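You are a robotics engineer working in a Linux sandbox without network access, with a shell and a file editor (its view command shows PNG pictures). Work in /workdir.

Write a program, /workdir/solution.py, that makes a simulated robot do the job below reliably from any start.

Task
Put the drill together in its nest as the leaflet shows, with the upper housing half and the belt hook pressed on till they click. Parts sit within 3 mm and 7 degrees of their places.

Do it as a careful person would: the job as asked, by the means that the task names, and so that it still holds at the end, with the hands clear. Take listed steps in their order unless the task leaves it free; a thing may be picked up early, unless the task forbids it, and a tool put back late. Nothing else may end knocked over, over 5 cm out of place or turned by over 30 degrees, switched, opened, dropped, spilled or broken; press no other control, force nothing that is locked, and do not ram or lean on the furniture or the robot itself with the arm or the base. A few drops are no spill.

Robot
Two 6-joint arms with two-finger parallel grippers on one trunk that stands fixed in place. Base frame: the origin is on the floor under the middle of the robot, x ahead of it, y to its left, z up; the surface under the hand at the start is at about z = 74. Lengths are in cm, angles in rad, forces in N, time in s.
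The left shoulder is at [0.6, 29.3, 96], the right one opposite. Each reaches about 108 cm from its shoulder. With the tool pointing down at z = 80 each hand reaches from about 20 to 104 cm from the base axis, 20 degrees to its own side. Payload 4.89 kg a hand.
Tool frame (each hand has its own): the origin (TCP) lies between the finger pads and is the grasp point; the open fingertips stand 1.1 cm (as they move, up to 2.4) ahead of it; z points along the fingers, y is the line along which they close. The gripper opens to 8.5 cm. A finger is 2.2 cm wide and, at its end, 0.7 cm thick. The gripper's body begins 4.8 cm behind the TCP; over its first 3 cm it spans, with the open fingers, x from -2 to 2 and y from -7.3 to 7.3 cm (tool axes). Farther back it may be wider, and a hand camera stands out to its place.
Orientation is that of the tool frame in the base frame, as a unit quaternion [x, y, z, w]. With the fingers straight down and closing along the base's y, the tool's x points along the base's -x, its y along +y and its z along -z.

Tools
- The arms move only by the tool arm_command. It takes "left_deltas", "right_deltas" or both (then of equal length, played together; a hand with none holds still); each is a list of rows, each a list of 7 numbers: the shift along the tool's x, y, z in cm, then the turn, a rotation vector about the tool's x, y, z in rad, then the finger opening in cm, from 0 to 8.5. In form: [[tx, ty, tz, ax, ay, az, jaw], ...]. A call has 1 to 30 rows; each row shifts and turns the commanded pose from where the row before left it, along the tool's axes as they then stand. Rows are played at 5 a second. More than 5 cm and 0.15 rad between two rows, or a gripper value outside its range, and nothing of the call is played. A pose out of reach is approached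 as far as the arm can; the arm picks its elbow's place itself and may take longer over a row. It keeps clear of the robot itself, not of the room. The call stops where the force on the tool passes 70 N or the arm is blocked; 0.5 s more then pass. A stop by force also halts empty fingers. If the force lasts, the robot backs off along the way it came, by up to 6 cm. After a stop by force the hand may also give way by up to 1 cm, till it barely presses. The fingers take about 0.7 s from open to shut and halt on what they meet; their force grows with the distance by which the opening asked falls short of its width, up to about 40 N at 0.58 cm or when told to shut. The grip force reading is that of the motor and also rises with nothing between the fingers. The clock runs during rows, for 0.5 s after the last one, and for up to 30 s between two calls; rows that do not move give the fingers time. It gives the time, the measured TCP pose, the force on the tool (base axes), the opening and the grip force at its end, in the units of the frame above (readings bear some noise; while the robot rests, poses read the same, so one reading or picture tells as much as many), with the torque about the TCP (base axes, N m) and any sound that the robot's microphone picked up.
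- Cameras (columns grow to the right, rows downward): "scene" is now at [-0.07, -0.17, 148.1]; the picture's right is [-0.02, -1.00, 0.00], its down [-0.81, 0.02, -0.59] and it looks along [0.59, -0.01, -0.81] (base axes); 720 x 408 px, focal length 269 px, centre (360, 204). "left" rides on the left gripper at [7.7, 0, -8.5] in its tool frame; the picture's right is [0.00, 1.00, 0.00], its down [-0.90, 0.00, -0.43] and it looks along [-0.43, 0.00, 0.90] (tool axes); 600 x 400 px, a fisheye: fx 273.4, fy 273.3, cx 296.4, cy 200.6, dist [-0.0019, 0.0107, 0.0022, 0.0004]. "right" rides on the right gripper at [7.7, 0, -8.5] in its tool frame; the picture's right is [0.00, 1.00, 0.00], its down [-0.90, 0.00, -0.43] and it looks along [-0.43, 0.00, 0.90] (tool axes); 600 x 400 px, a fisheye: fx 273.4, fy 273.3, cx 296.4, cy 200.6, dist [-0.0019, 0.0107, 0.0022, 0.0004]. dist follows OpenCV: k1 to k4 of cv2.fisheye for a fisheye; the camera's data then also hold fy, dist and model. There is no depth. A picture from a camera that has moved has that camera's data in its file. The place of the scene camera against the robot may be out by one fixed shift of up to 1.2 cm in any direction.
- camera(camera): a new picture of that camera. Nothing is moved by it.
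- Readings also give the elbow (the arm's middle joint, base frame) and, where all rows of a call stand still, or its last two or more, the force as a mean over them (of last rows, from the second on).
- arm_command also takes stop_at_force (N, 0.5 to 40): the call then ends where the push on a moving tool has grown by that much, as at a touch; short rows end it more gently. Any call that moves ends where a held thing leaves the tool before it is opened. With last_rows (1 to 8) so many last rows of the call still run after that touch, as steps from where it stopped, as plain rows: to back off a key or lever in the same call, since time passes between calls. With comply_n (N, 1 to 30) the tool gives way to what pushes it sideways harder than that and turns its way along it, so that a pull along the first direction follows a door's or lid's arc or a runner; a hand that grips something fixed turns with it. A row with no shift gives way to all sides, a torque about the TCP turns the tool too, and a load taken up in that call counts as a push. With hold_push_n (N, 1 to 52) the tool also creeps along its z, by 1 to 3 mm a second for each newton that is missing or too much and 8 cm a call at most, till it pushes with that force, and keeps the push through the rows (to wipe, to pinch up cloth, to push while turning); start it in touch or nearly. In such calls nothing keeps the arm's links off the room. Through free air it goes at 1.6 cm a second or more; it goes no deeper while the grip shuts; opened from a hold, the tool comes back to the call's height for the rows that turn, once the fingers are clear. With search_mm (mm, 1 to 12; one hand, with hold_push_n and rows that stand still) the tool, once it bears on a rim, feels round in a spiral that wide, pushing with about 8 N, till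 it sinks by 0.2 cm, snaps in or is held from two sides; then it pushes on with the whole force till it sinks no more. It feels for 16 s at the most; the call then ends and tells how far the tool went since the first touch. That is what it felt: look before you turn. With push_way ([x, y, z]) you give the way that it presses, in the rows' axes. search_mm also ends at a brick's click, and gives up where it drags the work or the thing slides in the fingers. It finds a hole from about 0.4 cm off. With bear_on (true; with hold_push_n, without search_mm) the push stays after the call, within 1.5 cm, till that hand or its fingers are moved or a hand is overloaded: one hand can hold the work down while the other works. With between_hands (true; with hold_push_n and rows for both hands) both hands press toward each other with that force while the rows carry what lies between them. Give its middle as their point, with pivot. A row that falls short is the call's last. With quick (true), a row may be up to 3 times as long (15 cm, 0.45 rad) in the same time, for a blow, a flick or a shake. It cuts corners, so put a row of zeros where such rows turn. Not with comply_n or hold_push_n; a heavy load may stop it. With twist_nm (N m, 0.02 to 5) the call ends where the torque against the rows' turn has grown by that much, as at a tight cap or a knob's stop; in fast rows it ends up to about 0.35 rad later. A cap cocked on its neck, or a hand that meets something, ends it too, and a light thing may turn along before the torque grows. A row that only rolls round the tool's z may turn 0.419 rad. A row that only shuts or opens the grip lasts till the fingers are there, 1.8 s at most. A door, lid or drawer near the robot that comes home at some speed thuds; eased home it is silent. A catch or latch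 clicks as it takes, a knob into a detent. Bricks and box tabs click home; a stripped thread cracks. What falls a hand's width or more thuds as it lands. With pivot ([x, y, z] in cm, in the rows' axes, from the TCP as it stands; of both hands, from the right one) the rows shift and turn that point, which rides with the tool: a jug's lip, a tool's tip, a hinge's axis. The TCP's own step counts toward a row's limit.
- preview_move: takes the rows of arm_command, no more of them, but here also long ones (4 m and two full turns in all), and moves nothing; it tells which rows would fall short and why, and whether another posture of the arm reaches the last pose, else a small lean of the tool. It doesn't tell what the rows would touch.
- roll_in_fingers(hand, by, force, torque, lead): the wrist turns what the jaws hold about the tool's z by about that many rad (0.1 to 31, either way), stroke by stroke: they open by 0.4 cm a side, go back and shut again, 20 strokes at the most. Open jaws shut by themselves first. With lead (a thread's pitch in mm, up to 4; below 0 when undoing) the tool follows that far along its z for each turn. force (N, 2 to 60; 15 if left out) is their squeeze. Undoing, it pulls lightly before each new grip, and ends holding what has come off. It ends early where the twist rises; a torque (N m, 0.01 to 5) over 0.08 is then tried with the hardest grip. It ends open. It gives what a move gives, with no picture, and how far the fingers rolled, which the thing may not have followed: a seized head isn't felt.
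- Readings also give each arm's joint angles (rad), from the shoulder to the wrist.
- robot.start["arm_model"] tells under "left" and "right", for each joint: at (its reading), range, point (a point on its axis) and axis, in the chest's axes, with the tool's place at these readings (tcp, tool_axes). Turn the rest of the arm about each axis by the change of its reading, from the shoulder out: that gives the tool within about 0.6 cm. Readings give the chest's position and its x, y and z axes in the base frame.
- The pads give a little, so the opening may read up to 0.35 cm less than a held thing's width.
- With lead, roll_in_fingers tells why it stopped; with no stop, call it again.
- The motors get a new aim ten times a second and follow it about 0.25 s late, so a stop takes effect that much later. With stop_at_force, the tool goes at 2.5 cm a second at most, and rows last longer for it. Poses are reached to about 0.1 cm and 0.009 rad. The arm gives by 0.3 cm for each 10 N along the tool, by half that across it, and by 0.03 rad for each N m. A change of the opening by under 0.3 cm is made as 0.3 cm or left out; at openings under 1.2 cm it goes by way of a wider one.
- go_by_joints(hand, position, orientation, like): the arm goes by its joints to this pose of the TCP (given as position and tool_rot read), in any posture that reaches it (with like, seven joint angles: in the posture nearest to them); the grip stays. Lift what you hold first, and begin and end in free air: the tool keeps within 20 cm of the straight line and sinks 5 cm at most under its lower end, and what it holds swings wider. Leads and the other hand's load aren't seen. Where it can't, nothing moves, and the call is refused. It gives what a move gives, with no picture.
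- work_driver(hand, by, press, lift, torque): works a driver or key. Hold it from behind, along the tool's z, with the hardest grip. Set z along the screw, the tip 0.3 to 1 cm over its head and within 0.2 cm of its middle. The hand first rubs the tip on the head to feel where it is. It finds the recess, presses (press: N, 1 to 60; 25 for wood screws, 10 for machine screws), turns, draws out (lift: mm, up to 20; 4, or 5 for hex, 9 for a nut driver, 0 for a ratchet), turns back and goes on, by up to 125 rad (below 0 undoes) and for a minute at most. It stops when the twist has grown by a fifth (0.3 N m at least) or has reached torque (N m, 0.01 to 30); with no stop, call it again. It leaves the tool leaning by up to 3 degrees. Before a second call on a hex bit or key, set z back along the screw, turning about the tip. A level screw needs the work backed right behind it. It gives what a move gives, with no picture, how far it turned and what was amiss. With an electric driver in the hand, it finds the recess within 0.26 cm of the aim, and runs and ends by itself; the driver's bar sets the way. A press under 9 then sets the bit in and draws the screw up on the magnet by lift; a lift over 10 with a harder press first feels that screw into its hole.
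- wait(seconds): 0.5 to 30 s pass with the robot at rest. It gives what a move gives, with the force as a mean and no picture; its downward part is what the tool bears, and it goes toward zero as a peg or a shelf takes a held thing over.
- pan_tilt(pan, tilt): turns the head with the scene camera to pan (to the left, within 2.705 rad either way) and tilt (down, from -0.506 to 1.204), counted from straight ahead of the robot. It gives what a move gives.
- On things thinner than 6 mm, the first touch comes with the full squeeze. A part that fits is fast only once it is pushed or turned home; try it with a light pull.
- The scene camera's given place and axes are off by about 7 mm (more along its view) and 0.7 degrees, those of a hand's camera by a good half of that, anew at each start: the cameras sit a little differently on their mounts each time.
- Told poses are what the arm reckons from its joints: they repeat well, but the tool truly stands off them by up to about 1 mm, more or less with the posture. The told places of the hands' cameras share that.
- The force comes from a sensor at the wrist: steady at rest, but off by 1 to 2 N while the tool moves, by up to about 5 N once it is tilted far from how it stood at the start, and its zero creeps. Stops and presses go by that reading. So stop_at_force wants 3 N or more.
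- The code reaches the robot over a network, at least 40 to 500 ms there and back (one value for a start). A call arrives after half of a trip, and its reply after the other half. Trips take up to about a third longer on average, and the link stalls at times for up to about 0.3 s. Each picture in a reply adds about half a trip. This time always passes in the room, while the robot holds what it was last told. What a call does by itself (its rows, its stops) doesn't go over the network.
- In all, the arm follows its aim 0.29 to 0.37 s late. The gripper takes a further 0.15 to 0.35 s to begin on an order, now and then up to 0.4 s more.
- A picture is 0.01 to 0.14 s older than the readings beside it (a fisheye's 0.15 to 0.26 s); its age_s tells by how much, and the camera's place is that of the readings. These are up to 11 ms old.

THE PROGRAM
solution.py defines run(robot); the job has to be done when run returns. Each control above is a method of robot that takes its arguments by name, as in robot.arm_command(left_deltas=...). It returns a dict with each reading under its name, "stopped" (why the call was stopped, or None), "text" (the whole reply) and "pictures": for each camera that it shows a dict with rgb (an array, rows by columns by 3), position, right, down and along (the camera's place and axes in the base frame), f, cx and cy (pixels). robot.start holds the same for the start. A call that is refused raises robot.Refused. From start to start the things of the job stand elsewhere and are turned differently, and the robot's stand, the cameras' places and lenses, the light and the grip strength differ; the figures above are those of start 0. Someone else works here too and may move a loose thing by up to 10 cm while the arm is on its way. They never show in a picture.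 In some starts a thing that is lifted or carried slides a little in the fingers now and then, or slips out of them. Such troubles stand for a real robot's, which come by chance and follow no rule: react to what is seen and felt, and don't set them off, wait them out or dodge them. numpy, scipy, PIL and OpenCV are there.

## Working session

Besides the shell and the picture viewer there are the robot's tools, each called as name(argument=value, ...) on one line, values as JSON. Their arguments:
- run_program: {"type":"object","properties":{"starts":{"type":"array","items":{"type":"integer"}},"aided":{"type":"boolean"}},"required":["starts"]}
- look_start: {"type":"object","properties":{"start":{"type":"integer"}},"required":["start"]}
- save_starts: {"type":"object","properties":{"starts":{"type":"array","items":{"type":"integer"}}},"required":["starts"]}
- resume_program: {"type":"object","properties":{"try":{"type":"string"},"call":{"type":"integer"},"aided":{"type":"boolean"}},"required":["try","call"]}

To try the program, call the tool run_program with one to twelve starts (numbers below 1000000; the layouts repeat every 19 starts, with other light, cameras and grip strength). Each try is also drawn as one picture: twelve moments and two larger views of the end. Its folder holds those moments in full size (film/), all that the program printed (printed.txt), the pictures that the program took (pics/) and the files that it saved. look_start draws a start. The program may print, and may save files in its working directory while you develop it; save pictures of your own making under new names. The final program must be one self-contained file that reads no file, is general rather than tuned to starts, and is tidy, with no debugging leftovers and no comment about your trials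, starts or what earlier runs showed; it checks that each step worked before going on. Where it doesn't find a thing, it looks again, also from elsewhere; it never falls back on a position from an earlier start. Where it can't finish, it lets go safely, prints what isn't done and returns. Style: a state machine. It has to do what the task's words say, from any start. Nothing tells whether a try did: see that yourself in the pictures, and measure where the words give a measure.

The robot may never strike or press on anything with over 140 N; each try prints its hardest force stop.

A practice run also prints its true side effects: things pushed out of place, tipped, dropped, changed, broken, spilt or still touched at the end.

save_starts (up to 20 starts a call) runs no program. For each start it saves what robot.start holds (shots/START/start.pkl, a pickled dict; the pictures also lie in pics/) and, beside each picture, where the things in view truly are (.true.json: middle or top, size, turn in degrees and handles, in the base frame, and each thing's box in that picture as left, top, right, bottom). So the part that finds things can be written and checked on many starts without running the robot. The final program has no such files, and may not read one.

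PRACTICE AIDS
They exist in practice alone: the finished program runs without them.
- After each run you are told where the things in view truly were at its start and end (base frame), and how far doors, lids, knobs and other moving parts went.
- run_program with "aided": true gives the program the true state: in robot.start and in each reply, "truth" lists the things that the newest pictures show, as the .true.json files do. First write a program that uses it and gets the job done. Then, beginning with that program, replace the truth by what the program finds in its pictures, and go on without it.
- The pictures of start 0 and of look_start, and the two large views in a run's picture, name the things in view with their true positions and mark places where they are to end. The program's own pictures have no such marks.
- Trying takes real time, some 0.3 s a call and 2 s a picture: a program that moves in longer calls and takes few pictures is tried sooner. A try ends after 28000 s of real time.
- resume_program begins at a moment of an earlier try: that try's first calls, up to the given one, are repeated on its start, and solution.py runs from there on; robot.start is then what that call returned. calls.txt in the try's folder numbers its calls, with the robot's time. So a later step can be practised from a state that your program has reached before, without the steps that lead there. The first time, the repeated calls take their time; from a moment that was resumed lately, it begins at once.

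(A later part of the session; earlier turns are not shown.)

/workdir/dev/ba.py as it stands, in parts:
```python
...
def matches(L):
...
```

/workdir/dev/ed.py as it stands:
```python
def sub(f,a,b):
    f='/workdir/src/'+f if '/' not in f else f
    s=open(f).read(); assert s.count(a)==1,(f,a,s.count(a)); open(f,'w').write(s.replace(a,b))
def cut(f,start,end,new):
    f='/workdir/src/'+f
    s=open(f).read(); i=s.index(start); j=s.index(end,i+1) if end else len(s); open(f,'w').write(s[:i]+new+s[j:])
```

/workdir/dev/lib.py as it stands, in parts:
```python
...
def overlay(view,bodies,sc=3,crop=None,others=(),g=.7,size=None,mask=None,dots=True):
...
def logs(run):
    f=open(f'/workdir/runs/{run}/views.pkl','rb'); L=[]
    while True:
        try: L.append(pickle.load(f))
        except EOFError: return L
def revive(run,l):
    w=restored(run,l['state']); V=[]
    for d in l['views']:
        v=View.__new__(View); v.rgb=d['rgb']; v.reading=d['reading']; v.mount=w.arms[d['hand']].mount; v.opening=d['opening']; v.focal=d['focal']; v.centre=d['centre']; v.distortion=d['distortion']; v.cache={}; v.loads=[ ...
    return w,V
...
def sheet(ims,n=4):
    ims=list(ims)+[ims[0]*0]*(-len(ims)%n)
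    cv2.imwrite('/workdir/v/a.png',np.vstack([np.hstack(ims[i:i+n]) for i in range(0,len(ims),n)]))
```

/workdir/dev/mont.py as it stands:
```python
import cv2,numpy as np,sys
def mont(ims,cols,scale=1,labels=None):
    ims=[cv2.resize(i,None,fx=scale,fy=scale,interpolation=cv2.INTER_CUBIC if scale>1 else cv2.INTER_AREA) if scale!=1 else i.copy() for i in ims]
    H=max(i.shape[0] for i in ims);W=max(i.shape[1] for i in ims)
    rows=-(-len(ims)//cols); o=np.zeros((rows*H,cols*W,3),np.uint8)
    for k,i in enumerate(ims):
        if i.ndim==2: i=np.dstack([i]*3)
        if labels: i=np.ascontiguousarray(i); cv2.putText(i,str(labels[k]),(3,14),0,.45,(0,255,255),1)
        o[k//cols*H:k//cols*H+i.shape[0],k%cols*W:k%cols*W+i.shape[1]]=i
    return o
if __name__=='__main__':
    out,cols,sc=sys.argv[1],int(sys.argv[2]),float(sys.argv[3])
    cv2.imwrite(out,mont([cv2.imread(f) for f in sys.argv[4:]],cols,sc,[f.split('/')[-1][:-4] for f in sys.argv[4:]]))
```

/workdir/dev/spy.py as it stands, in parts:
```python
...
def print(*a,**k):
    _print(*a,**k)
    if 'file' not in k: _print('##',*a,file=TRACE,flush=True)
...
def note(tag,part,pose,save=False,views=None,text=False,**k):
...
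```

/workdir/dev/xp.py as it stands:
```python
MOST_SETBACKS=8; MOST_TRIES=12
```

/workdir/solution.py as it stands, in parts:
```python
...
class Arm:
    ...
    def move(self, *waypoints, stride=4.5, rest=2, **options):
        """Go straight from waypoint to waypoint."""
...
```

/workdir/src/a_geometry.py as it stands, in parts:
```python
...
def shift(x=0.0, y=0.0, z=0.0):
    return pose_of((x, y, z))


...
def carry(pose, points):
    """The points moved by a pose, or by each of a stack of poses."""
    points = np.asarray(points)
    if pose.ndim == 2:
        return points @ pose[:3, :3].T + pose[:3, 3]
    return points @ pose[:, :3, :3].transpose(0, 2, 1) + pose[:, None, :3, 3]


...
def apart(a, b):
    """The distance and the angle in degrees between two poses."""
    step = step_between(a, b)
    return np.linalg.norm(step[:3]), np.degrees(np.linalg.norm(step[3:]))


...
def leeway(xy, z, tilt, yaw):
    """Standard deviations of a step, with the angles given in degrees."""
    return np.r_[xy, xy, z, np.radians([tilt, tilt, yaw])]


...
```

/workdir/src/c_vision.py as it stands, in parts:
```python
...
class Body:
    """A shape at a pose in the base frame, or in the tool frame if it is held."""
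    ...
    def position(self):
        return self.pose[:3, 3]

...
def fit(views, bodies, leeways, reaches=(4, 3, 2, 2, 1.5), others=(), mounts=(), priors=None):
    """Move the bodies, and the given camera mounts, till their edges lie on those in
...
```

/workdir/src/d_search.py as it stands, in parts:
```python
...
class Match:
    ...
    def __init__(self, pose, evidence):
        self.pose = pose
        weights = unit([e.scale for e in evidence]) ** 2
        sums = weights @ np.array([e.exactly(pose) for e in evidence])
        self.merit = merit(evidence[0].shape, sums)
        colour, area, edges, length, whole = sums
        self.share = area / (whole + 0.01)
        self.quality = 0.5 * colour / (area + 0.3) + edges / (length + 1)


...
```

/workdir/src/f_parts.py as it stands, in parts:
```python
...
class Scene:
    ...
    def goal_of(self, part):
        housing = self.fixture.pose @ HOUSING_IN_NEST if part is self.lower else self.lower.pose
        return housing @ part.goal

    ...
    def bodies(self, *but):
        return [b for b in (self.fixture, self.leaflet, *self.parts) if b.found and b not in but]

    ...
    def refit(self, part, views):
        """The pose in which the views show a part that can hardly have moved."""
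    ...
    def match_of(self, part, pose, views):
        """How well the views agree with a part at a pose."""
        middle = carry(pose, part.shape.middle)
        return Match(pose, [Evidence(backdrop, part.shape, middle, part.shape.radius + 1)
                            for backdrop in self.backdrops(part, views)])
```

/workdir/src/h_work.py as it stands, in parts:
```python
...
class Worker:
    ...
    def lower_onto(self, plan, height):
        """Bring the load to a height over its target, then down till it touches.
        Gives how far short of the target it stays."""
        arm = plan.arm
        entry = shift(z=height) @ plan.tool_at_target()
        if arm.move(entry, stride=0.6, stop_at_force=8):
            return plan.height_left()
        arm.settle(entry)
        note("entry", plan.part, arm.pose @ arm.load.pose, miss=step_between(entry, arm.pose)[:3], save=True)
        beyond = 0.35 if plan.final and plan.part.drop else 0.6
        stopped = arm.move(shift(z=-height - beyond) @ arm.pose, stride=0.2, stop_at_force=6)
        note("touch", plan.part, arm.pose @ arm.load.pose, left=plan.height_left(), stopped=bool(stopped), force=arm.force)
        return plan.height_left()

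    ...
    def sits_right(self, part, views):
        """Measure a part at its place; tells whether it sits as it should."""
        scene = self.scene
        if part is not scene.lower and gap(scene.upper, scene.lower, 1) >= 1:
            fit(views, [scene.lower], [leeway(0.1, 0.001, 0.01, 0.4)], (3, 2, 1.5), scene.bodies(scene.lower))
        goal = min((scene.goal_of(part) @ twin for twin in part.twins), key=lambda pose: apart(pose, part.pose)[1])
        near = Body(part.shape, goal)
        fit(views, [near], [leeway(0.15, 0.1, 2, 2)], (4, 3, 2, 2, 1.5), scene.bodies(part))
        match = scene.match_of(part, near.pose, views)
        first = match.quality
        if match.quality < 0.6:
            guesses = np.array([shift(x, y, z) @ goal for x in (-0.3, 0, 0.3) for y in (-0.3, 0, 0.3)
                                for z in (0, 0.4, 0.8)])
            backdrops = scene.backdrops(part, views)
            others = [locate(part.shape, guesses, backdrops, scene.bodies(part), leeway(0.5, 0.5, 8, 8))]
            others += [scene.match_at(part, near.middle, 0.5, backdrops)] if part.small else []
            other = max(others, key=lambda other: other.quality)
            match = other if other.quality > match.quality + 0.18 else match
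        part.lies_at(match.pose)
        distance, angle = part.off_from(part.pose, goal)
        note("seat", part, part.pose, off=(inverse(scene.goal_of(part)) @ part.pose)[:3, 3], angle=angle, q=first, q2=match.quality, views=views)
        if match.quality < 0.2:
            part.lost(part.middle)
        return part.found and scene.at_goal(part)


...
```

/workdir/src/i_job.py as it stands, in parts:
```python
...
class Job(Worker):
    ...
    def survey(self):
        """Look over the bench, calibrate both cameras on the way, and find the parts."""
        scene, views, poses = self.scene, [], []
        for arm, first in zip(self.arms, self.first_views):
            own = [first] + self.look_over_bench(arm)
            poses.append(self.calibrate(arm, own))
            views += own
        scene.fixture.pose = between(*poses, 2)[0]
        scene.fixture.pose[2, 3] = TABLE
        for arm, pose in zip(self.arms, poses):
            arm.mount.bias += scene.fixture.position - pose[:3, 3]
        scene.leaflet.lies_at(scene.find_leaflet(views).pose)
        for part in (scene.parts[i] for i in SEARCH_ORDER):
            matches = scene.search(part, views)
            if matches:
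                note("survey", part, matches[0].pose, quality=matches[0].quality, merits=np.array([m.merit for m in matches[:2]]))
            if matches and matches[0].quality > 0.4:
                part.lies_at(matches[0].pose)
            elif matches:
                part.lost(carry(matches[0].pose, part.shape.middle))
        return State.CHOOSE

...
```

run_program(starts=[52,54,93,56,57], aided=true)

```text
start 52: the program ran to its end; ended at 1013 s after 496 calls; force stops 0; side effects: none; picture: runs/031_start52/film.png
truly, at the start (base frame, cm): lower housing half middle [63.1, 28.3, 75.9], turned -88.0 degrees; drive unit middle [62.1, -7.2, 77.2], turned 14.0 degrees; speed trigger middle [61.0, 7.5, 75.7], turned 155.0 degrees; motor controller middle [46.9, -2.2, 75.4], turned -117.0 degrees; terminal block middle [36.7, -15.2, 75.4], turned 60.0 degrees; lamp module middle [58.4, -31.6, 75.5], turned 60.0 degrees; gear selector middle [44.0, -23.2, 74.9], turned 32.0 degrees; reversing bar middle [51.5, -33.5, 77.4], turned -90.0 degrees; upper housing half middle [52.4, 48.4, 76.3], turned -91.0 degrees; belt hook middle [40.8, 30.5, 74.7], turned 96.0 degrees
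truly, at the end (base frame, cm): lower housing half middle [60.0, 8.7, 77.1], turned -90.0 degrees; drive unit middle [66.8, 3.5, 78.7], turned -90.0 degrees; speed trigger middle [61.7, 8.3, 78.8], turned -90.0 degrees; motor controller middle [57.2, 10.4, 78.9], turned -90.0 degrees; terminal block middle [36.7, -15.2, 75.4], turned 60.0 degrees; gear selector middle [44.0, -23.2, 74.9], turned 32.0 degrees; reversing bar middle [51.5, -33.5, 77.4], turned -90.0 degrees; upper housing half middle [52.4, 48.4, 76.3], turned -91.0 degrees; belt hook middle [40.8, 30.5, 74.7], turned 96.0 degrees
lower housing half: in place
drive unit: in place
speed trigger: in place
motor controller: not in place yet
motor controller: not in place yet
motor controller: not in place yet
motor controller: not in place yet
motor controller: not in place yet
motor controller: not in place yet
motor controller: not in place yet
motor controller: not in place yet
motor controller: not in place yet
motor controller: not in place yet
motor controller: not in place yet
motor controller: not in place yet
Not done: motor controller, terminal block, lamp module, gear selector, reversing bar, upper housing half, belt hook.

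start 54: the program ran to its end; ended at 790 s after 365 calls; force stops 0; side effects: none; picture: runs/031_start54/film.png
truly, at the start (base frame, cm): lower housing half middle [51.0, 29.2, 75.9], turned 23.0 degrees; drive unit middle [52.5, -4.0, 76.6], turned 156.0 degrees; speed trigger middle [71.6, -23.8, 75.3], turned 9.0 degrees; motor controller middle [53.8, -34.4, 74.9], turned 169.0 degrees; terminal block middle [74.1, -2.6, 76.2], turned 168.0 degrees; lamp module middle [69.6, 0.9, 75.7], turned 116.0 degrees; gear selector middle [59.1, -45.5, 74.9], turned -141.0 degrees; reversing bar middle [61.5, -38.5, 77.4], turned -90.0 degrees; upper housing half middle [76.7, 44.6, 76.3], turned 102.0 degrees; belt hook middle [55.5, 10.0, 74.7], turned 159.0 degrees; leaflet middle [97.2, -0.3, 87.3], turned -87.0 degrees
truly, at the end (base frame, cm): lower housing half middle [70.0, 3.7, 77.1], turned -90.0 degrees; drive unit middle [76.8, -1.7, 78.8], turned -90.0 degrees; speed trigger middle [71.7, 3.3, 78.8], turned -90.0 degrees; terminal block middle [61.2, 4.3, 78.8], turned 90.0 degrees; reversing bar middle [73.9, 4.1, 78.8], turned -90.0 degrees; upper housing half middle [69.9, 3.7, 81.1], turned -90.0 degrees; belt hook middle [63.2, 3.7, 83.5], turned -91.0 degrees
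lower housing half: in place
drive unit: in place
speed trigger: in place
motor controller: in place
terminal block: in place
lamp module: in place
gear selector: in place
reversing bar: in place
upper housing half: in place
belt hook: in place
The drill is put together.

start 93: the program ran to its end; ended at 804 s after 346 calls; force stops 0; side effects: none; picture: runs/031_start93/film.png
truly, at the start (base frame, cm): lower housing half middle [45.4, 19.9, 75.9], turned 132.0 degrees; drive unit middle [46.9, -21.2, 76.5], turned -105.0 degrees; speed trigger middle [66.6, -42.4, 74.9], turned 58.0 degrees; motor controller middle [79.4, 13.5, 74.9], turned -139.0 degrees; terminal block middle [58.9, -36.7, 76.0], turned -176.0 degrees; lamp module middle [77.1, -37.3, 74.9], turned -162.0 degrees; gear selector middle [51.7, 1.0, 74.5], turned 82.0 degrees; reversing bar middle [56.5, -33.5, 77.4], turned -90.0 degrees; upper housing half middle [73.2, 43.9, 76.3], turned 60.0 degrees; belt hook middle [49.6, 42.3, 74.7], turned -170.0 degrees; leaflet middle [97.2, 4.6, 87.3], turned -87.0 degrees
truly, at the end (base frame, cm): lower housing half middle [65.0, 8.8, 77.1], turned -90.0 degrees; drive unit middle [71.9, 3.7, 78.8], turned -90.0 degrees; speed trigger middle [66.7, 8.5, 78.8], turned -90.0 degrees; terminal block middle [56.3, 9.4, 78.8], turned -90.0 degrees; reversing bar middle [68.9, 9.2, 78.8], turned -90.0 degrees; upper housing half middle [64.9, 8.8, 81.1], turned -90.0 degrees; belt hook middle [58.2, 8.8, 83.5], turned -90.0 degrees
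lower housing half: in place
drive unit: in place
speed trigger: in place
motor controller: in place
terminal block: in place
lamp module: in place
gear selector: in place
reversing bar: in place
upper housing half: in place
belt hook: in place
The drill is put together.

start 56: the program ran to its end; ended at 904 s after 426 calls; force stops 0; side effects: none; picture: runs/031_start56/film.png
truly, at the start (base frame, cm): lower housing half middle [54.4, 13.2, 76.1], turned -109.0 degrees; drive unit middle [62.3, -51.6, 76.5], turned -168.0 degrees; speed trigger middle [65.9, -24.5, 75.1], turned -176.0 degrees; motor controller middle [79.9, -42.2, 74.9], turned -168.0 degrees; terminal block middle [46.4, -36.4, 75.4], turned -140.0 degrees; lamp module middle [47.0, 0.8, 74.9], turned 51.0 degrees; gear selector middle [57.7, -20.2, 75.5], turned 37.0 degrees; reversing bar middle [56.5, -43.5, 77.4], turned -90.0 degrees; upper housing half middle [63.8, 42.4, 76.3], turned 45.0 degrees; belt hook middle [70.4, 10.2, 74.7], turned -22.0 degrees
truly, at the end (base frame, cm): lower housing half middle [65.0, -1.2, 77.1], turned -90.0 degrees; drive unit middle [71.8, -6.6, 78.7], turned -90.0 degrees; speed trigger middle [66.7, -1.6, 78.8], turned -91.0 degrees; terminal block middle [56.3, -0.5, 78.8], turned -90.0 degrees; reversing bar middle [69.0, -0.9, 78.8], turned -90.0 degrees; upper housing half middle [64.9, -1.2, 81.1], turned -90.0 degrees; belt hook middle [58.2, -1.1, 83.5], turned -89.0 degrees
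lower housing half: in place
drive unit: in place
TAKE: the speed trigger did not come up
speed trigger: in place
motor controller: in place
terminal block: in place
lamp module: in place
gear selector: in place
reversing bar: in place
TAKE: the upper housing half did not come up
upper housing half: in place
belt hook: not in place yet
belt hook: in place
The drill is put together.

start 57: the program ran to its end; ended at 787 s after 341 calls; force stops 0; side effects: none; picture: runs/031_start57/film.png
truly, at the start (base frame, cm): lower housing half middle [59.4, 13.0, 76.3], turned -90.0 degrees; drive unit middle [49.8, -16.3, 77.2], turned -21.0 degrees; speed trigger middle [62.7, -53.9, 74.9], turned -33.0 degrees; motor controller middle [43.0, -45.5, 74.9], turned 87.0 degrees; terminal block middle [45.0, -37.9, 75.4], turned -113.0 degrees; lamp module middle [65.2, -15.5, 75.7], turned 62.0 degrees; gear selector middle [62.1, -34.9, 74.9], turned -101.0 degrees; reversing bar middle [51.5, -48.5, 77.4], turned -90.0 degrees; upper housing half middle [57.6, 33.5, 76.3], turned -169.0 degrees; belt hook middle [43.9, 22.6, 74.7], turned -178.0 degrees; leaflet middle [89.7, -16.1, 87.3], turned -94.0 degrees
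truly, at the end (base frame, cm): lower housing half middle [60.0, -6.3, 77.1], turned -90.0 degrees; drive unit middle [66.8, -11.5, 78.7], turned -90.0 degrees; speed trigger middle [61.7, -6.7, 78.8], turned -90.0 degrees; terminal block middle [51.2, -5.6, 78.8], turned -90.0 degrees; reversing bar middle [63.9, -5.9, 78.8], turned -90.0 degrees; upper housing half middle [59.9, -6.3, 81.1], turned -90.0 degrees; belt hook middle [53.2, -6.2, 83.5], turned -91.0 degrees
lower housing half: in place
drive unit: in place
speed trigger: in place
motor controller: in place
terminal block: in place
lamp module: in place
gear selector: in place
reversing bar: in place
upper housing half: in place
belt hook: in place
The drill is put together.
```

```bash
cd /workdir; python - <<'E'
import sys; sys.path.insert(0,'dev')
from ed import *
sub('h_work.py','''            fit(views, [scene.lower], [leeway(0.1, 0.001, 0.01, 0.4)], (3, 2, 1.5), scene.bodies(scene.lower))
''','''            scene.lower.pose = scene.refit(scene.lower, views)
''')
E
cd dev; export OMP_NUM_THREADS=1 OPENBLAS_NUM_THREADS=1; cat > t40.py <<'E'
import lib
from lib import *
N={}
def nt(tag,part,pose,**k): N.update(k)
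lib.note=nt
for run in sorted(glob.glob('/workdir/runs/'+sys.argv[1])):
    run=run.split('/')[-1]; c=0
    for l in logs(run):
        if l['tag']!='seat': continue
        w,V=revive(run,l); sc=w.scene; p=[q for q in sc.parts if q.name==l['name']][0]; l0=sc.lower.position.copy(); p.found=True
        ok=w.sits_right(p,V); c+=1
        if not ok or np.linalg.norm(N['off'])>.19 or np.linalg.norm(l0-sc.lower.position)>.1: print(run,l['n'],p.name,ok,N['off'],'a %.1f q %.2f %.2f'%(N['angle'],N['q'],N['q2']),'lower moved',sc.lower.position-l0)
    print(run,c)
E
time python t40.py '03[01]_start[259][2347]'
```

```text
030_start22 256 terminal block False [-0.07 -0.32 -0.04] a 13.1 q 0.49 0.73 lower moved [ 0. -0. -0.]
030_start22 18
031_start52 157 speed trigger True [-0.07 -0.07 -0.11] a 1.3 q 0.74 0.74 lower moved [ 0.18 -0.01 -0.  ]
031_start52 192 motor controller True [0.01 0.05 0.12] a 0.5 q 0.73 0.73 lower moved [ 0.01 -0.26  0.  ]
031_start52 219 motor controller True [0.01 0.05 0.12] a 0.6 q 0.74 0.74 lower moved [ 0.   -0.31  0.  ]
031_start52 247 motor controller True [ 0.   -0.12  0.12] a 0.2 q 0.70 0.70 lower moved [ 0.13 -0.31  0.  ]
031_start52 275 motor controller True [ 0.01 -0.02  0.13] a 0.7 q 0.73 0.73 lower moved [ 0.02 -0.31  0.  ]
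031_start52 305 motor controller True [0.   0.   0.14] a 0.6 q 0.71 0.71 lower moved [ 0.01 -0.3   0.  ]
031_start52 332 motor controller True [ 0.   -0.03  0.16] a 0.7 q 0.71 0.71 lower moved [ 0.01 -0.3   0.  ]
031_start52 358 motor controller True [-0.05 -0.04  0.14] a 0.4 q 0.72 0.72 lower moved [-0.   -0.29  0.  ]
031_start52 385 motor controller True [ 0.05 -0.03  0.17] a 0.5 q 0.71 0.71 lower moved [ 0.03 -0.29  0.  ]
031_start52 412 motor controller True [-0.04 -0.03  0.16] a 0.1 q 0.70 0.70 lower moved [-0.01 -0.29  0.  ]
031_start52 443 motor controller True [-0.01 -0.03  0.13] a 0.5 q 0.72 0.72 lower moved [-0.02 -0.29  0.  ]
031_start52 469 motor controller True [ 0.01 -0.02  0.16] a 0.6 q 0.71 0.71 lower moved [ 0.  -0.3  0. ]
031_start52 495 motor controller True [-0.02 -0.    0.11] a 0.6 q 0.72 0.72 lower moved [-0.  -0.3  0. ]
031_start52 15
031_start54 300 terminal block False [ 0.04 -0.32 -0.11] a 8.8 q 0.53 0.72 lower moved [ 0. -0. -0.]
031_start54 17
031_start57 17
031_start93 135 motor controller True [-0.01  0.01  0.11] a 0.8 q 0.62 0.62 lower moved [ 0.1   0.14 -0.  ]
031_start93 318 upper housing half True [-0.07  0.04  0.17] a 0.8 q 0.61 0.61 lower moved [0. 0. 0.]
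031_start93 345 belt hook True [-0.    0.07  0.24] a 0.6 q 0.56 0.56 lower moved [0. 0. 0.]
031_start93 17
real	1m48.228s
user	1m47.244s
sys	0m0.838s
```

```bash
cd /workdir/dev && export OMP_NUM_THREADS=1 OPENBLAS_NUM_THREADS=1; cat > t41.py <<'E'
from lib import *
run='030_start22'; ims=[]
l=[l for l in logs(run) if l['tag']=='seat' and l['n']==256 and 'term' in l['name']][0]
w,V=revive(run,l); sc=w.scene; p=sc.parts[4]; g=sc.goal_of(p)
for v in V:
    ims+=[overlay(v,[Body(p.shape,x)] if x is not None else [],crop=(g[:3,3],3),size=520,others=sc.bodies(p)) for x in (None,g,l['pose'])]
sheet(ims,3)
E
python t41.py
```

```text
(no output)
```

View /workdir/v/a.png

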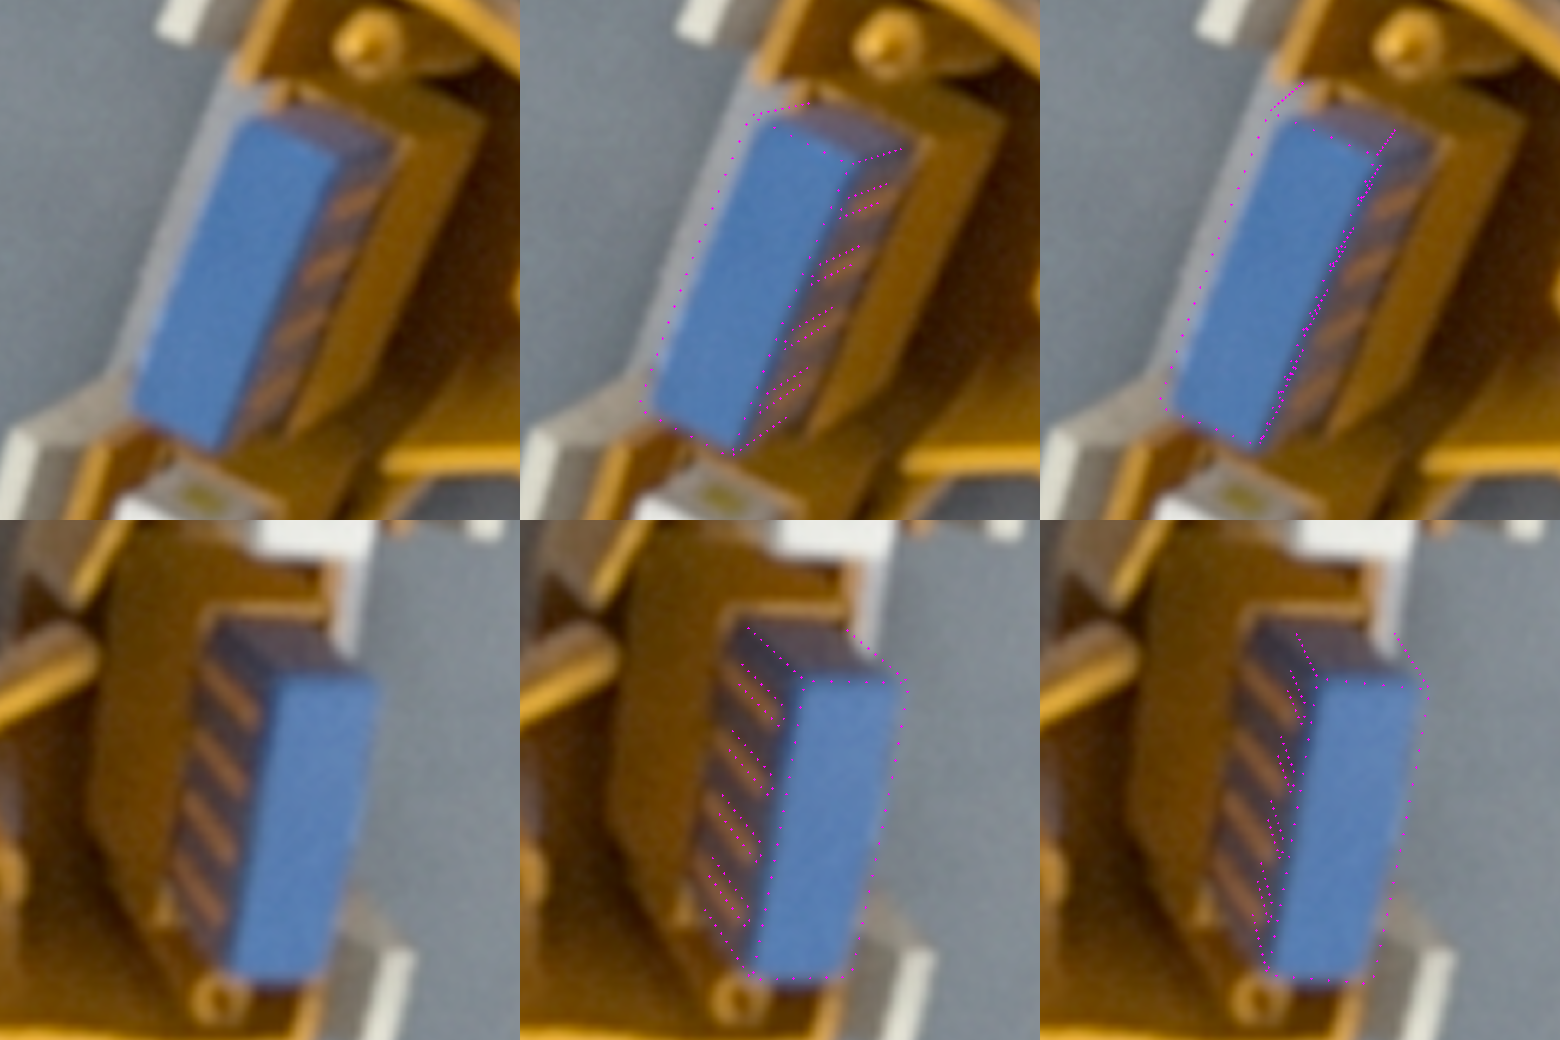

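```bash
cd /workdir && python - <<'E'
import sys; sys.path.insert(0,'dev')
from ed import *
sub('d_search.py','''        self.quality = 0.5 * colour / (area + 0.3) + edges / (length + 1)
''','''        self.edges = edges / (length + 1)
        self.quality = 0.5 * colour / (area + 0.3) + self.edges
''')
E
cd dev && export OMP_NUM_THREADS=1 OPENBLAS_NUM_THREADS=1; cat > t42.py <<'E'
from lib import *
import re
for run in sorted(glob.glob('/workdir/runs/0[23]*/trace.txt')):
    bad=[(int(m[1]),m[2]) for l in open(run) if (m:=re.match(r' *(\d+) seat (\w+) .*angle=(\S+) q=(\S+) q2=(\S+)',l)) and m[4]!=m[5]]
    run=run.split('/')[-2]
    if not bad or run=='031_start52': continue
    for l in logs(run):
        if l['tag']!='seat' or not any(l['n']==n and s in l['name'] for n,s in bad): continue
        w,V=revive(run,l); sc=w.scene; p=[q for q in sc.parts if q.name==l['name']][0]
        goal=min((sc.goal_of(p)@t for t in p.twins),key=lambda pose:apart(pose,l['pose'])[1]); near=Body(p.shape,goal)
        fit(V,[near],[leeway(0.15,0.1,2,2)],(4,3,2,2,1.5),sc.bodies(p))
        a,b=sc.match_of(p,near.pose,V),sc.match_of(p,l['pose'],V); t=l['truth'][p.name]
        print(run,l['n'],p.name,'near q%.2f e%.2f m%.1f alt q%.2f e%.2f m%.1f'%(a.quality,a.edges,a.merit,b.quality,b.edges,b.merit),np.round(apart(goal,l['pose']),2),'truth',t['centre']-carry(goal,p.shape.middle),t['tilt'],t['yaw'])
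E
python t42.py
```

```text
021_start30 122 drive unit near q0.56 e0.43 m33.8 alt q0.48 e0.37 m28.3 [0.33 1.66] truth [-0.01 -0.05  0.05] 18 -90.0
022_start30 206 terminal block near q0.64 e0.42 m5.2 alt q0.64 e0.42 m5.2 [0.06 0.3 ] truth [0.08 0.13 0.  ] 0 90.0
022_start30 234 lamp module near q0.63 e0.45 m1.9 alt q0.63 e0.45 m1.9 [0.05 0.64] truth [0.06 0.09 0.  ] 0 -90.0
022_start30 260 gear selector near q0.60 e0.37 m1.9 alt q0.60 e0.37 m1.9 [0.01 0.43] truth [0.04 0.16 0.  ] 0 -90.0
022_start30 291 reversing bar near q0.53 e0.29 m1.9 alt q0.53 e0.29 m1.9 [0.08 0.65] truth [-0.07  0.08  0.  ] 0 -92.0
022_start30 359 belt hook near q0.63 e0.50 m6.8 alt q0.63 e0.50 m6.8 [0.15 0.77] truth [-0.05  0.11  0.05] 0 -90.0
024_start55 279 gear selector near q0.44 e0.28 m1.1 alt q0.54 e0.33 m1.5 [0.13 9.73] truth [-0.02 -0.02  0.  ] 0 -90.0
024_start55 321 upper housing half near q0.43 e0.24 m59.4 alt q0.70 e0.47 m91.9 [0.66 4.32] truth [-0.02  0.34  0.63] 3 -92.0
024_start55 392 gear selector near q0.24 e0.18 m0.4 alt q0.71 e0.46 m2.9 [ 0.57 31.26] truth [ 0.27 -0.16  0.3 ] 31 -82.0
024_start55 396 gear selector near q0.09 e0.14 m-0.2 alt q0.64 e0.48 m2.4 [ 0.53 29.18] truth [ 0.28 -0.18  0.3 ] 31 -82.0
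026_start23 311 gear selector near q0.40 e0.24 m1.1 alt q0.51 e0.21 m1.5 [ 0.22 14.27] truth [ 0.08 -0.02  0.  ] 0 -90.0
026_start32 353 gear selector near q0.43 e0.28 m1.1 alt q0.56 e0.26 m1.6 [ 0.13 12.24] truth [ 0.06 -0.   -0.  ] 0 -90.0
026_start32 357 gear selector near q0.46 e0.35 m1.4 alt q0.57 e0.32 m1.8 [0.08 9.83] truth [ 0.02 -0.02 -0.  ] 0 -90.0
027_start26 346 gear selector near q0.47 e0.24 m1.3 alt q0.80 e0.48 m2.2 [0.29 6.31] truth [-0.21  0.17  0.  ] 0 -90.0
027_start26 350 reversing bar near q0.32 e0.15 m0.8 alt q0.52 e0.26 m1.5 [0.42 4.69] truth [-0.17  0.03  0.  ] 0 -90.0
029_start39 362 terminal block near q0.48 e0.35 m3.4 alt q0.67 e0.42 m4.5 [ 0.27 13.66] truth [ 0.09 -0.03 -0.  ] 180 90.0
030_start22 256 terminal block near q0.49 e0.37 m3.4 alt q0.74 e0.47 m5.1 [ 0.33 13.1 ] truth [-0.02 -0.   -0.  ] 0 -90.0
031_start56 304 terminal block near q0.48 e0.36 m3.4 alt q0.71 e0.44 m4.9 [ 0.31 13.14] truth [-0.02 -0.01  0.  ] 0 -90.0
```

```bash
cd /workdir && python - <<'E'
import sys; sys.path.insert(0,'dev')
from ed import *
sub('h_work.py','''            match = other if other.quality > match.quality + 0.18 else match
''','''            if other.quality > match.quality + 0.18 and other.edges > match.edges + 0.13:
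                match = other
''')
sub('h_work.py','''        first = match.quality
''','''        first = match.quality  # dev
''')
sub('h_work.py','''        stopped = arm.move(shift(z=-height - beyond)''','''        arm.move(shift(z=-height - beyond)''')
sub('h_work.py','''stopped=bool(stopped), force''','''stopped=bool(arm.readings["stopped"]), force''')
sub('i_job.py','''            if matches:
                note("survey", part, matches[0].pose''','''            if matches: note("survey", part, matches[0].pose''')
s=open('src/i_job.py').read().replace('for m in matches[:2]]))\n','for m in matches[:2]]))  # dev\n'); open('src/i_job.py','w').write(s)
E
cat > dev/build.py <<'E'
import sys,glob,re
src=''.join(open(f).read().rstrip('\n')+'\n\n\n' for f in sorted(glob.glob('/workdir/src/*.py')))
if len(sys.argv)==1: src=''.join(l for l in src.splitlines(True) if not re.match(r' *note\(',l) and not l.rstrip().endswith('# dev'))
for extra in sys.argv[1:]: src+=open(extra).read()+'\n\n'
open('/workdir/solution.py','w').write(src.rstrip('\n')+'\n')
compile(src,'solution.py','exec')
E
python dev/build.py; grep -n "note(" solution.py; awk 'length>120{print FILENAME": "FNR": "length}' solution.py; wc -l solution.py; sed -n 20,95p src/a_geometry.py; python -m pyflakes solution.py 2>&1 | head; python dev/build.py dev/spy.py dev/xp.py
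```

```text
solution.py: 967: 121
solution.py: 1936: 121
2283 solution.py


def pose_of(position=(0, 0, 0), rotation=None):
    pose = np.eye(4)
    pose[:3, 3] = position
    if rotation is not None:
        pose[:3, :3] = rotation
    return pose


def shift(x=0.0, y=0.0, z=0.0):
    return pose_of((x, y, z))


def turn(axis, degrees):
    """The turn about a coordinate axis ("x", "y" or "z") as a pose."""
    i = "xyz".index(axis)
    j, k = (i + 1) % 3, (i + 2) % 3
    cos, sin = np.cos(np.radians(degrees)), np.sin(np.radians(degrees))
    pose = np.eye(4)
    pose[j, j], pose[j, k], pose[k, j], pose[k, k] = cos, -sin, sin, cos
    return pose


def spin(vector):
    return Rotation.from_rotvec(vector).as_matrix()


def inverse(pose):
    return np.linalg.inv(pose)


def carry(pose, points):
    """The points moved by a pose, or by each of a stack of poses."""
    points = np.asarray(points)
    if pose.ndim == 2:
        return points @ pose[:3, :3].T + pose[:3, 3]
    return points @ pose[:, :3, :3].transpose(0, 2, 1) + pose[:, None, :3, 3]


def nudged(pose, step):
    """The pose shifted by step[:3] and turned about its origin by step[3:]."""
    return pose_of(pose[:3, 3] + step[:3], spin(step[3:]) @ pose[:3, :3])


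def step_between(old, new):
    """The step that nudges one pose into another."""
    change = Rotation.from_matrix(new[:3, :3] @ old[:3, :3].T)
    return np.r_[new[:3, 3] - old[:3, 3], change.as_rotvec()]


def apart(a, b):
    """The distance and the angle in degrees between two poses."""
    step = step_between(a, b)
    return np.linalg.norm(step[:3]), np.degrees(np.linalg.norm(step[3:]))


def between(a, b, count):
    """Evenly spaced poses from a to b, without a."""
    step = step_between(a, b)
    return [nudged(a, step * (i + 1) / count) for i in range(count)]


def heading(vector):
    return np.degrees(np.arctan2(vector[1], vector[0]))


def levelled(pose, height):
    return shift(*pose[:2, 3], height) @ turn("z", heading(pose[:3, 0]))


def leeway(xy, z, tilt, yaw):
    """Standard deviations of a step, with the angles given in degrees."""
    return np.r_[xy, xy, z, np.radians([tilt, tilt, yaw])]
python3.13: No module named pyflakes
```

run_program(starts=[71,43,44,45,46], aided=true)

```text
start 71: the program ran to its end; ended at 207 s after 70 calls; force stops 0; side effects: none; picture: runs/032_start71/film.png
truly, at the start (base frame, cm): lower housing half middle [63.1, 28.3, 75.9], turned -88.0 degrees; drive unit middle [62.1, -7.2, 77.2], turned 14.0 degrees; speed trigger middle [61.0, 7.5, 75.7], turned 155.0 degrees; motor controller middle [46.9, -2.2, 75.4], turned -117.0 degrees; terminal block middle [36.7, -15.2, 75.4], turned 60.0 degrees; lamp module middle [58.4, -31.6, 75.5], turned 60.0 degrees; gear selector middle [44.0, -23.2, 74.9], turned 32.0 degrees; reversing bar middle [51.5, -33.5, 77.4], turned -90.0 degrees; upper housing half middle [52.4, 48.4, 76.3], turned -91.0 degrees; belt hook middle [40.8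, 30.5, 74.7], turned 96.0 degrees; leaflet middle [90.6, 14.2, 87.3], turned -83.0 degrees
truly, at the end (base frame, cm): lower housing half middle [63.1, 28.3, 75.9], turned -88.0 degrees; drive unit middle [42.4, 17.2, 76.5], turned 90.0 degrees; speed trigger middle [39.4, 2.0, 74.9], turned 45.0 degrees; motor controller middle [46.9, -2.2, 75.4], turned -117.0 degrees; terminal block middle [36.7, -15.2, 75.4], turned 60.0 degrees; lamp module middle [58.4, -31.6, 75.5], turned 60.0 degrees; gear selector middle [44.0, -23.2, 74.9], turned 32.0 degrees; reversing bar middle [51.5, -33.5, 77.4], turned -90.0 degrees; upper housing half middle [52.4, 48.4, 76.3], turned -91.0 degrees; belt hook middle [40.8, 30.5, 74.7], turned 96.0 degrees
SEARCH: the left arm has no free way
SEARCH: the left arm has no free way
SEARCH: the left arm has no free way
SEARCH: the left arm has no free way
SEARCH: the left arm has no free way
SEARCH: the left arm has no free way
SEARCH: the left arm has no free way
SEARCH: the left arm has no free way
Not done: lower housing half, drive unit, speed trigger, motor controller, terminal block, lamp module, gear selector, reversing bar, upper housing half, belt hook.

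start 43: the program ran to its end; ended at 905 s after 365 calls; force stops 0; side effects: none; picture: runs/032_start43/film.png
truly, at the start (base frame, cm): lower housing half middle [63.8, 18.8, 76.2], turned -177.0 degrees; drive unit middle [87.0, -27.8, 77.6], turned -90.0 degrees; speed trigger middle [60.0, -37.8, 74.9], turned -16.0 degrees; terminal block middle [47.9, -18.0, 75.4], turned -30.0 degrees; lamp module middle [82.6, -43.6, 74.9], turned 34.0 degrees; gear selector middle [76.2, -11.9, 75.7], turned 131.0 degrees; reversing bar middle [71.5, -38.5, 77.4], turned -90.0 degrees; upper housing half middle [85.9, 43.2, 76.3], turned 13.0 degrees; belt hook middle [64.3, 4.0, 74.7], turned -61.0 degrees
truly, at the end (base frame, cm): lower housing half middle [80.0, 3.8, 77.1], turned -90.0 degrees; drive unit middle [86.9, -1.5, 78.8], turned -90.0 degrees; speed trigger middle [81.7, 3.5, 78.8], turned -90.0 degrees; terminal block middle [71.2, 4.5, 78.8], turned -90.0 degrees; reversing bar middle [83.9, 4.2, 78.8], turned -90.0 degrees; upper housing half middle [79.9, 3.9, 81.1], turned -90.0 degrees; belt hook middle [73.2, 3.9, 83.5], turned -90.0 degrees
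lower housing half: in place
drive unit: in place
speed trigger: in place
motor controller: in place
terminal block: in place
lamp module: in place
gear selector: in place
reversing bar: in place
TAKE: the upper housing half did not come up
upper housing half: in place
belt hook: in place
The drill is put together.

start 44: the program ran to its end; ended at 497 s after 214 calls; force stops 0; side effects: none; picture: runs/032_start44/film.png
truly, at the start (base frame, cm): lower housing half middle [59.4, 3.0, 76.3], turned -90.0 degrees; drive unit middle [73.7, -65.8, 76.5], turned -142.0 degrees; speed trigger middle [46.2, -11.3, 75.3], turned 135.0 degrees; motor controller middle [47.8, -55.9, 75.2], turned 8.0 degrees; terminal block middle [55.9, -23.9, 76.2], turned -126.0 degrees; lamp module middle [69.9, -18.0, 75.7], turned 88.0 degrees; gear selector middle [60.9, -31.6, 75.7], turned -40.0 degrees; reversing bar middle [51.5, -58.5, 77.4], turned -90.0 degrees; upper housing half middle [51.8, 28.7, 76.3], turned 176.0 degrees; belt hook middle [73.7, -10.4, 74.7], turned 165.0 degrees; leaflet middle [88.0, -14.5, 87.3], turned -90.0 degrees
truly, at the end (base frame, cm): lower housing half middle [59.9, -16.2, 77.1], turned -90.0 degrees; drive unit middle [66.8, -21.5, 78.7], turned -90.0 degrees; speed trigger middle [61.6, -16.6, 78.8], turned -90.0 degrees; motor controller middle [57.3, -14.6, 78.9], turned 90.0 degrees; terminal block middle [51.2, -15.5, 78.8], turned -90.0 degrees; gear selector middle [60.9, -31.6, 75.7], turned -40.0 degrees; reversing bar middle [51.5, -58.5, 77.4], turned -90.0 degrees; upper housing half middle [51.8, 28.7, 76.3], turned 176.0 degrees; belt hook middle [73.7, -10.4, 74.7], turned 165.0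 degrees
lower housing half: in place
drive unit: in place
speed trigger: in place
motor controller: in place
terminal block: in place
INSPECT: the right hand cannot get a look at the lamp module
INSPECT: the right hand cannot get a look at the lamp module
INSPECT: the right hand cannot get a look at the lamp module
INSPECT: the right hand cannot get a look at the lamp module
INSPECT: the right hand cannot get a look at the lamp module
INSPECT: the right hand cannot get a look at the lamp module
INSPECT: the right hand cannot get a look at the lamp module
INSPECT: the right hand cannot get a look at the lamp module
Not done: lamp module, gear selector, reversing bar, upper housing half, belt hook.

start 45: the program ran to its end; ended at 1038 s after 400 calls; force stops 0; side effects: none; picture: runs/032_start45/film.png
truly, at the start (base frame, cm): lower housing half middle [63.8, 18.7, 76.3], turned -86.0 degrees; drive unit middle [77.0, -22.8, 77.6], turned -90.0 degrees; speed trigger middle [72.5, 0.0, 75.7], turned 38.0 degrees; motor controller middle [68.8, 6.9, 75.7], turned -22.0 degrees; terminal block middle [60.5, -39.3, 74.6], turned -27.0 degrees; lamp module middle [64.1, 7.9, 75.7], turned -54.0 degrees; gear selector middle [49.2, -16.6, 74.9], turned -160.0 degrees; reversing bar middle [61.5, -33.5, 77.4], turned -90.0 degrees; upper housing half middle [67.4, 54.2, 76.3], turned -84.0 degrees; belt hook middle [59.2, 32.1, 74.7], turned 155.0 degrees
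truly, at the end (base frame, cm): lower housing half middle [70.0, 8.8, 77.1], turned -90.0 degrees; drive unit middle [76.9, 3.6, 78.8], turned -90.0 degrees; speed trigger middle [71.7, 8.4, 78.8], turned -90.0 degrees; terminal block middle [61.3, 9.3, 78.8], turned -90.0 degrees; reversing bar middle [73.9, 9.2, 78.8], turned -90.0 degrees; upper housing half middle [69.9, 8.8, 81.1], turned -90.0 degrees; belt hook middle [63.2, 8.8, 83.5], turned -90.0 degrees
lower housing half: in place
drive unit: in place
speed trigger: in place
motor controller: in place
terminal block: in place
lamp module: in place
gear selector: in place
reversing bar: in place
upper housing half: in place
belt hook: in place
The drill is put together.

start 46: the program ran to its end; ended at 778 s after 325 calls; force stops 0; side effects: none; picture: runs/032_start46/film.png
truly, at the start (base frame, cm): lower housing half middle [74.4, 28.0, 76.3], turned -90.0 degrees; drive unit middle [91.2, -22.8, 76.5], turned 0.0 degrees; speed trigger middle [52.0, -3.3, 74.9], turned 59.0 degrees; motor controller middle [57.5, -1.6, 74.9], turned -13.0 degrees; terminal block middle [88.4, -11.3, 75.4], turned -103.0 degrees; lamp module middle [95.3, -17.8, 74.9], turned 136.0 degrees; gear selector middle [68.4, -16.5, 75.5], turned -176.0 degrees; reversing bar middle [66.5, -33.5, 77.4], turned -90.0 degrees; upper housing half middle [63.0, 52.3, 76.3], turned -151.0 degrees; belt hook middle [59.2, 6.8, 74.7], turned 59.0 degrees
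truly, at the end (base frame, cm): lower housing half middle [75.0, 8.8, 77.1], turned -90.0 degrees; drive unit middle [81.9, 3.6, 78.8], turned -90.0 degrees; speed trigger middle [76.7, 8.4, 78.8], turned -90.0 degrees; terminal block middle [66.2, 9.4, 78.8], turned -90.0 degrees; reversing bar middle [78.9, 9.2, 78.8], turned -90.0 degrees; upper housing half middle [74.9, 8.8, 81.1], turned -90.0 degrees; belt hook middle [68.2, 8.9, 83.5], turned -89.0 degrees
lower housing half: in place
drive unit: in place
speed trigger: in place
motor controller: in place
terminal block: in place
lamp module: in place
gear selector: in place
reversing bar: in place
upper housing half: in place
belt hook: in place
The drill is put together.
```

```bash
cd /workdir; dev/tr.sh 032 180
```

```text
032_start43
 18 survey drive quality=0.56 merits=[28.89 11.14] | e-t[-0.    0.34 -0.14] t1
 18 survey motor quality=0.40 merits=[4.79 0.19] | e-t[ 0.01  0.07 -0.03] t0
 87 measure drive quality=0.63 share=1.00 | e-t[ 0.01  0.32 -0.15] t1
 89 relook drive distance=0.06 angle=0.08 quality=0.65 share=0.97 | e-t[-0.04  0.36 -0.15] t1
 97 in hand drive moved=[ 0.    0.02 -0.04] turned=[0.  0.1 0.1] quality=0.47 | e-t[-0.02  0.35 -0.03] t1
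 99 in hand drive moved=[ 0.03  0.01 -0.04] turned=[-0.   0.2  0.1] quality=0.48 | e-t[-0.06  0.32 -0.09] t0
179 in hand termina moved=[-0.   -0.    0.15] turned=[ 0. -0. -0.] quality=0.65 | e-t[-0.05  0.04  0.03] t1
   STOP 289 stopped in row 4 (left hand): the held thing left the tool
## TAKE: the upper housing half did not come up
327 pressed upper left=0.04 clicked=True
356 pressed belt left=-0.00 clicked=True
## The drill is put together.
032_start44
 18 survey motor quality=0.54 merits=[6.64 4.05] | e-t[-0.02 -0.3  -0.14] t25
 18 survey lamp quality=0.64 merits=[2.53 2.52] | e-t[-46.4  -38.67   0.03] t0
## INSPECT: the right hand cannot get a look at the lamp module
## INSPECT: the right hand cannot get a look at the lamp module
## INSPECT: the right hand cannot get a look at the lamp module
## INSPECT: the right hand cannot get a look at the lamp module
## INSPECT: the right hand cannot get a look at the lamp module
## INSPECT: the right hand cannot get a look at the lamp module
## INSPECT: the right hand cannot get a look at the lamp module
## INSPECT: the right hand cannot get a look at the lamp module
## Not done: lamp module, gear selector, reversing bar, upper housing half, belt hook.
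032_start45
 18 survey drive quality=0.54 merits=[31.15] | e-t[-0.13  0.28 -0.1 ] t1
 18 survey motor quality=0.52 merits=[7.61] | e-t[-0.11  0.02 -0.01] t0
136 in hand drive moved=[-0.01  0.01  0.02] turned=[-0.  -0.1  0. ] quality=0.54 | e-t[-0.09  0.28 -0.03] t1
138 in hand drive moved=[-0.  0.  0.] turned=[-0.   0.   0.1] quality=0.54 | e-t[-0.11  0.32 -0.03] t1
364 pressed upper left=-0.02 clicked=True
390 touch belt left=0.20 stopped=True force=[0.7 0.3 0.3]
391 pressed belt left=0.06 clicked=True
## The drill is put together.
032_start46
251 seat drive off=[-0.18  0.01  0.04] angle=0.09 q=0.61 q2=0.61 | e-t[-0.07  0.01 -0.01] t2
268 in hand upper moved=[-0.03  0.01  0.24] turned=[0.6 0.  0.2] quality=0.75 | e-t[ 0.09 -0.07 -0.15] t0
277 touch upper left=0.74 stopped=True force=[ 0.1  0.9 -0.3]
282 in hand upper moved=[-0.02 -0.02 -0.19] turned=[ 0.3 -3.8  0.4] quality=0.76 | e-t[ 0.04 -0.04 -0.13] t3
282 base lower moved=[ 0.15  0.04 -0.  ] | e-t[ 0.   -0.05 -0.08] t0
288 pressed upper left=-0.06 clicked=True
315 touch belt left=0.26 stopped=True force=[ 1.5 -0.9  1.2]
316 pressed belt left=0.07 clicked=True
## The drill is put together.
032_start71
 18 survey motor quality=0.44 merits=[5.66 5.42] | e-t[-0.15 -0.06 -0.49] t16
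 18 survey lamp quality=0.45 merits=[1.31 0.45] | e-t[-31.67  36.34  -0.72] t0
 61 in hand drive moved=[ 0.    0.   -0.02] turned=[ 0.  -0.1  0. ] quality=0.57 | e-t[-0.11 -0.26 -0.09] t4
## SEARCH: the left arm has no free way
## SEARCH: the left arm has no free way
## SEARCH: the left arm has no free way
## SEARCH: the left arm has no free way
## SEARCH: the left arm has no free way
## SEARCH: the left arm has no free way
## SEARCH: the left arm has no free way
## SEARCH: the left arm has no free way
## Not done: lower housing half, drive unit, speed trigger, motor controller, terminal block, lamp module, gear selector, reversing bar, upper housing half, belt hook.
```

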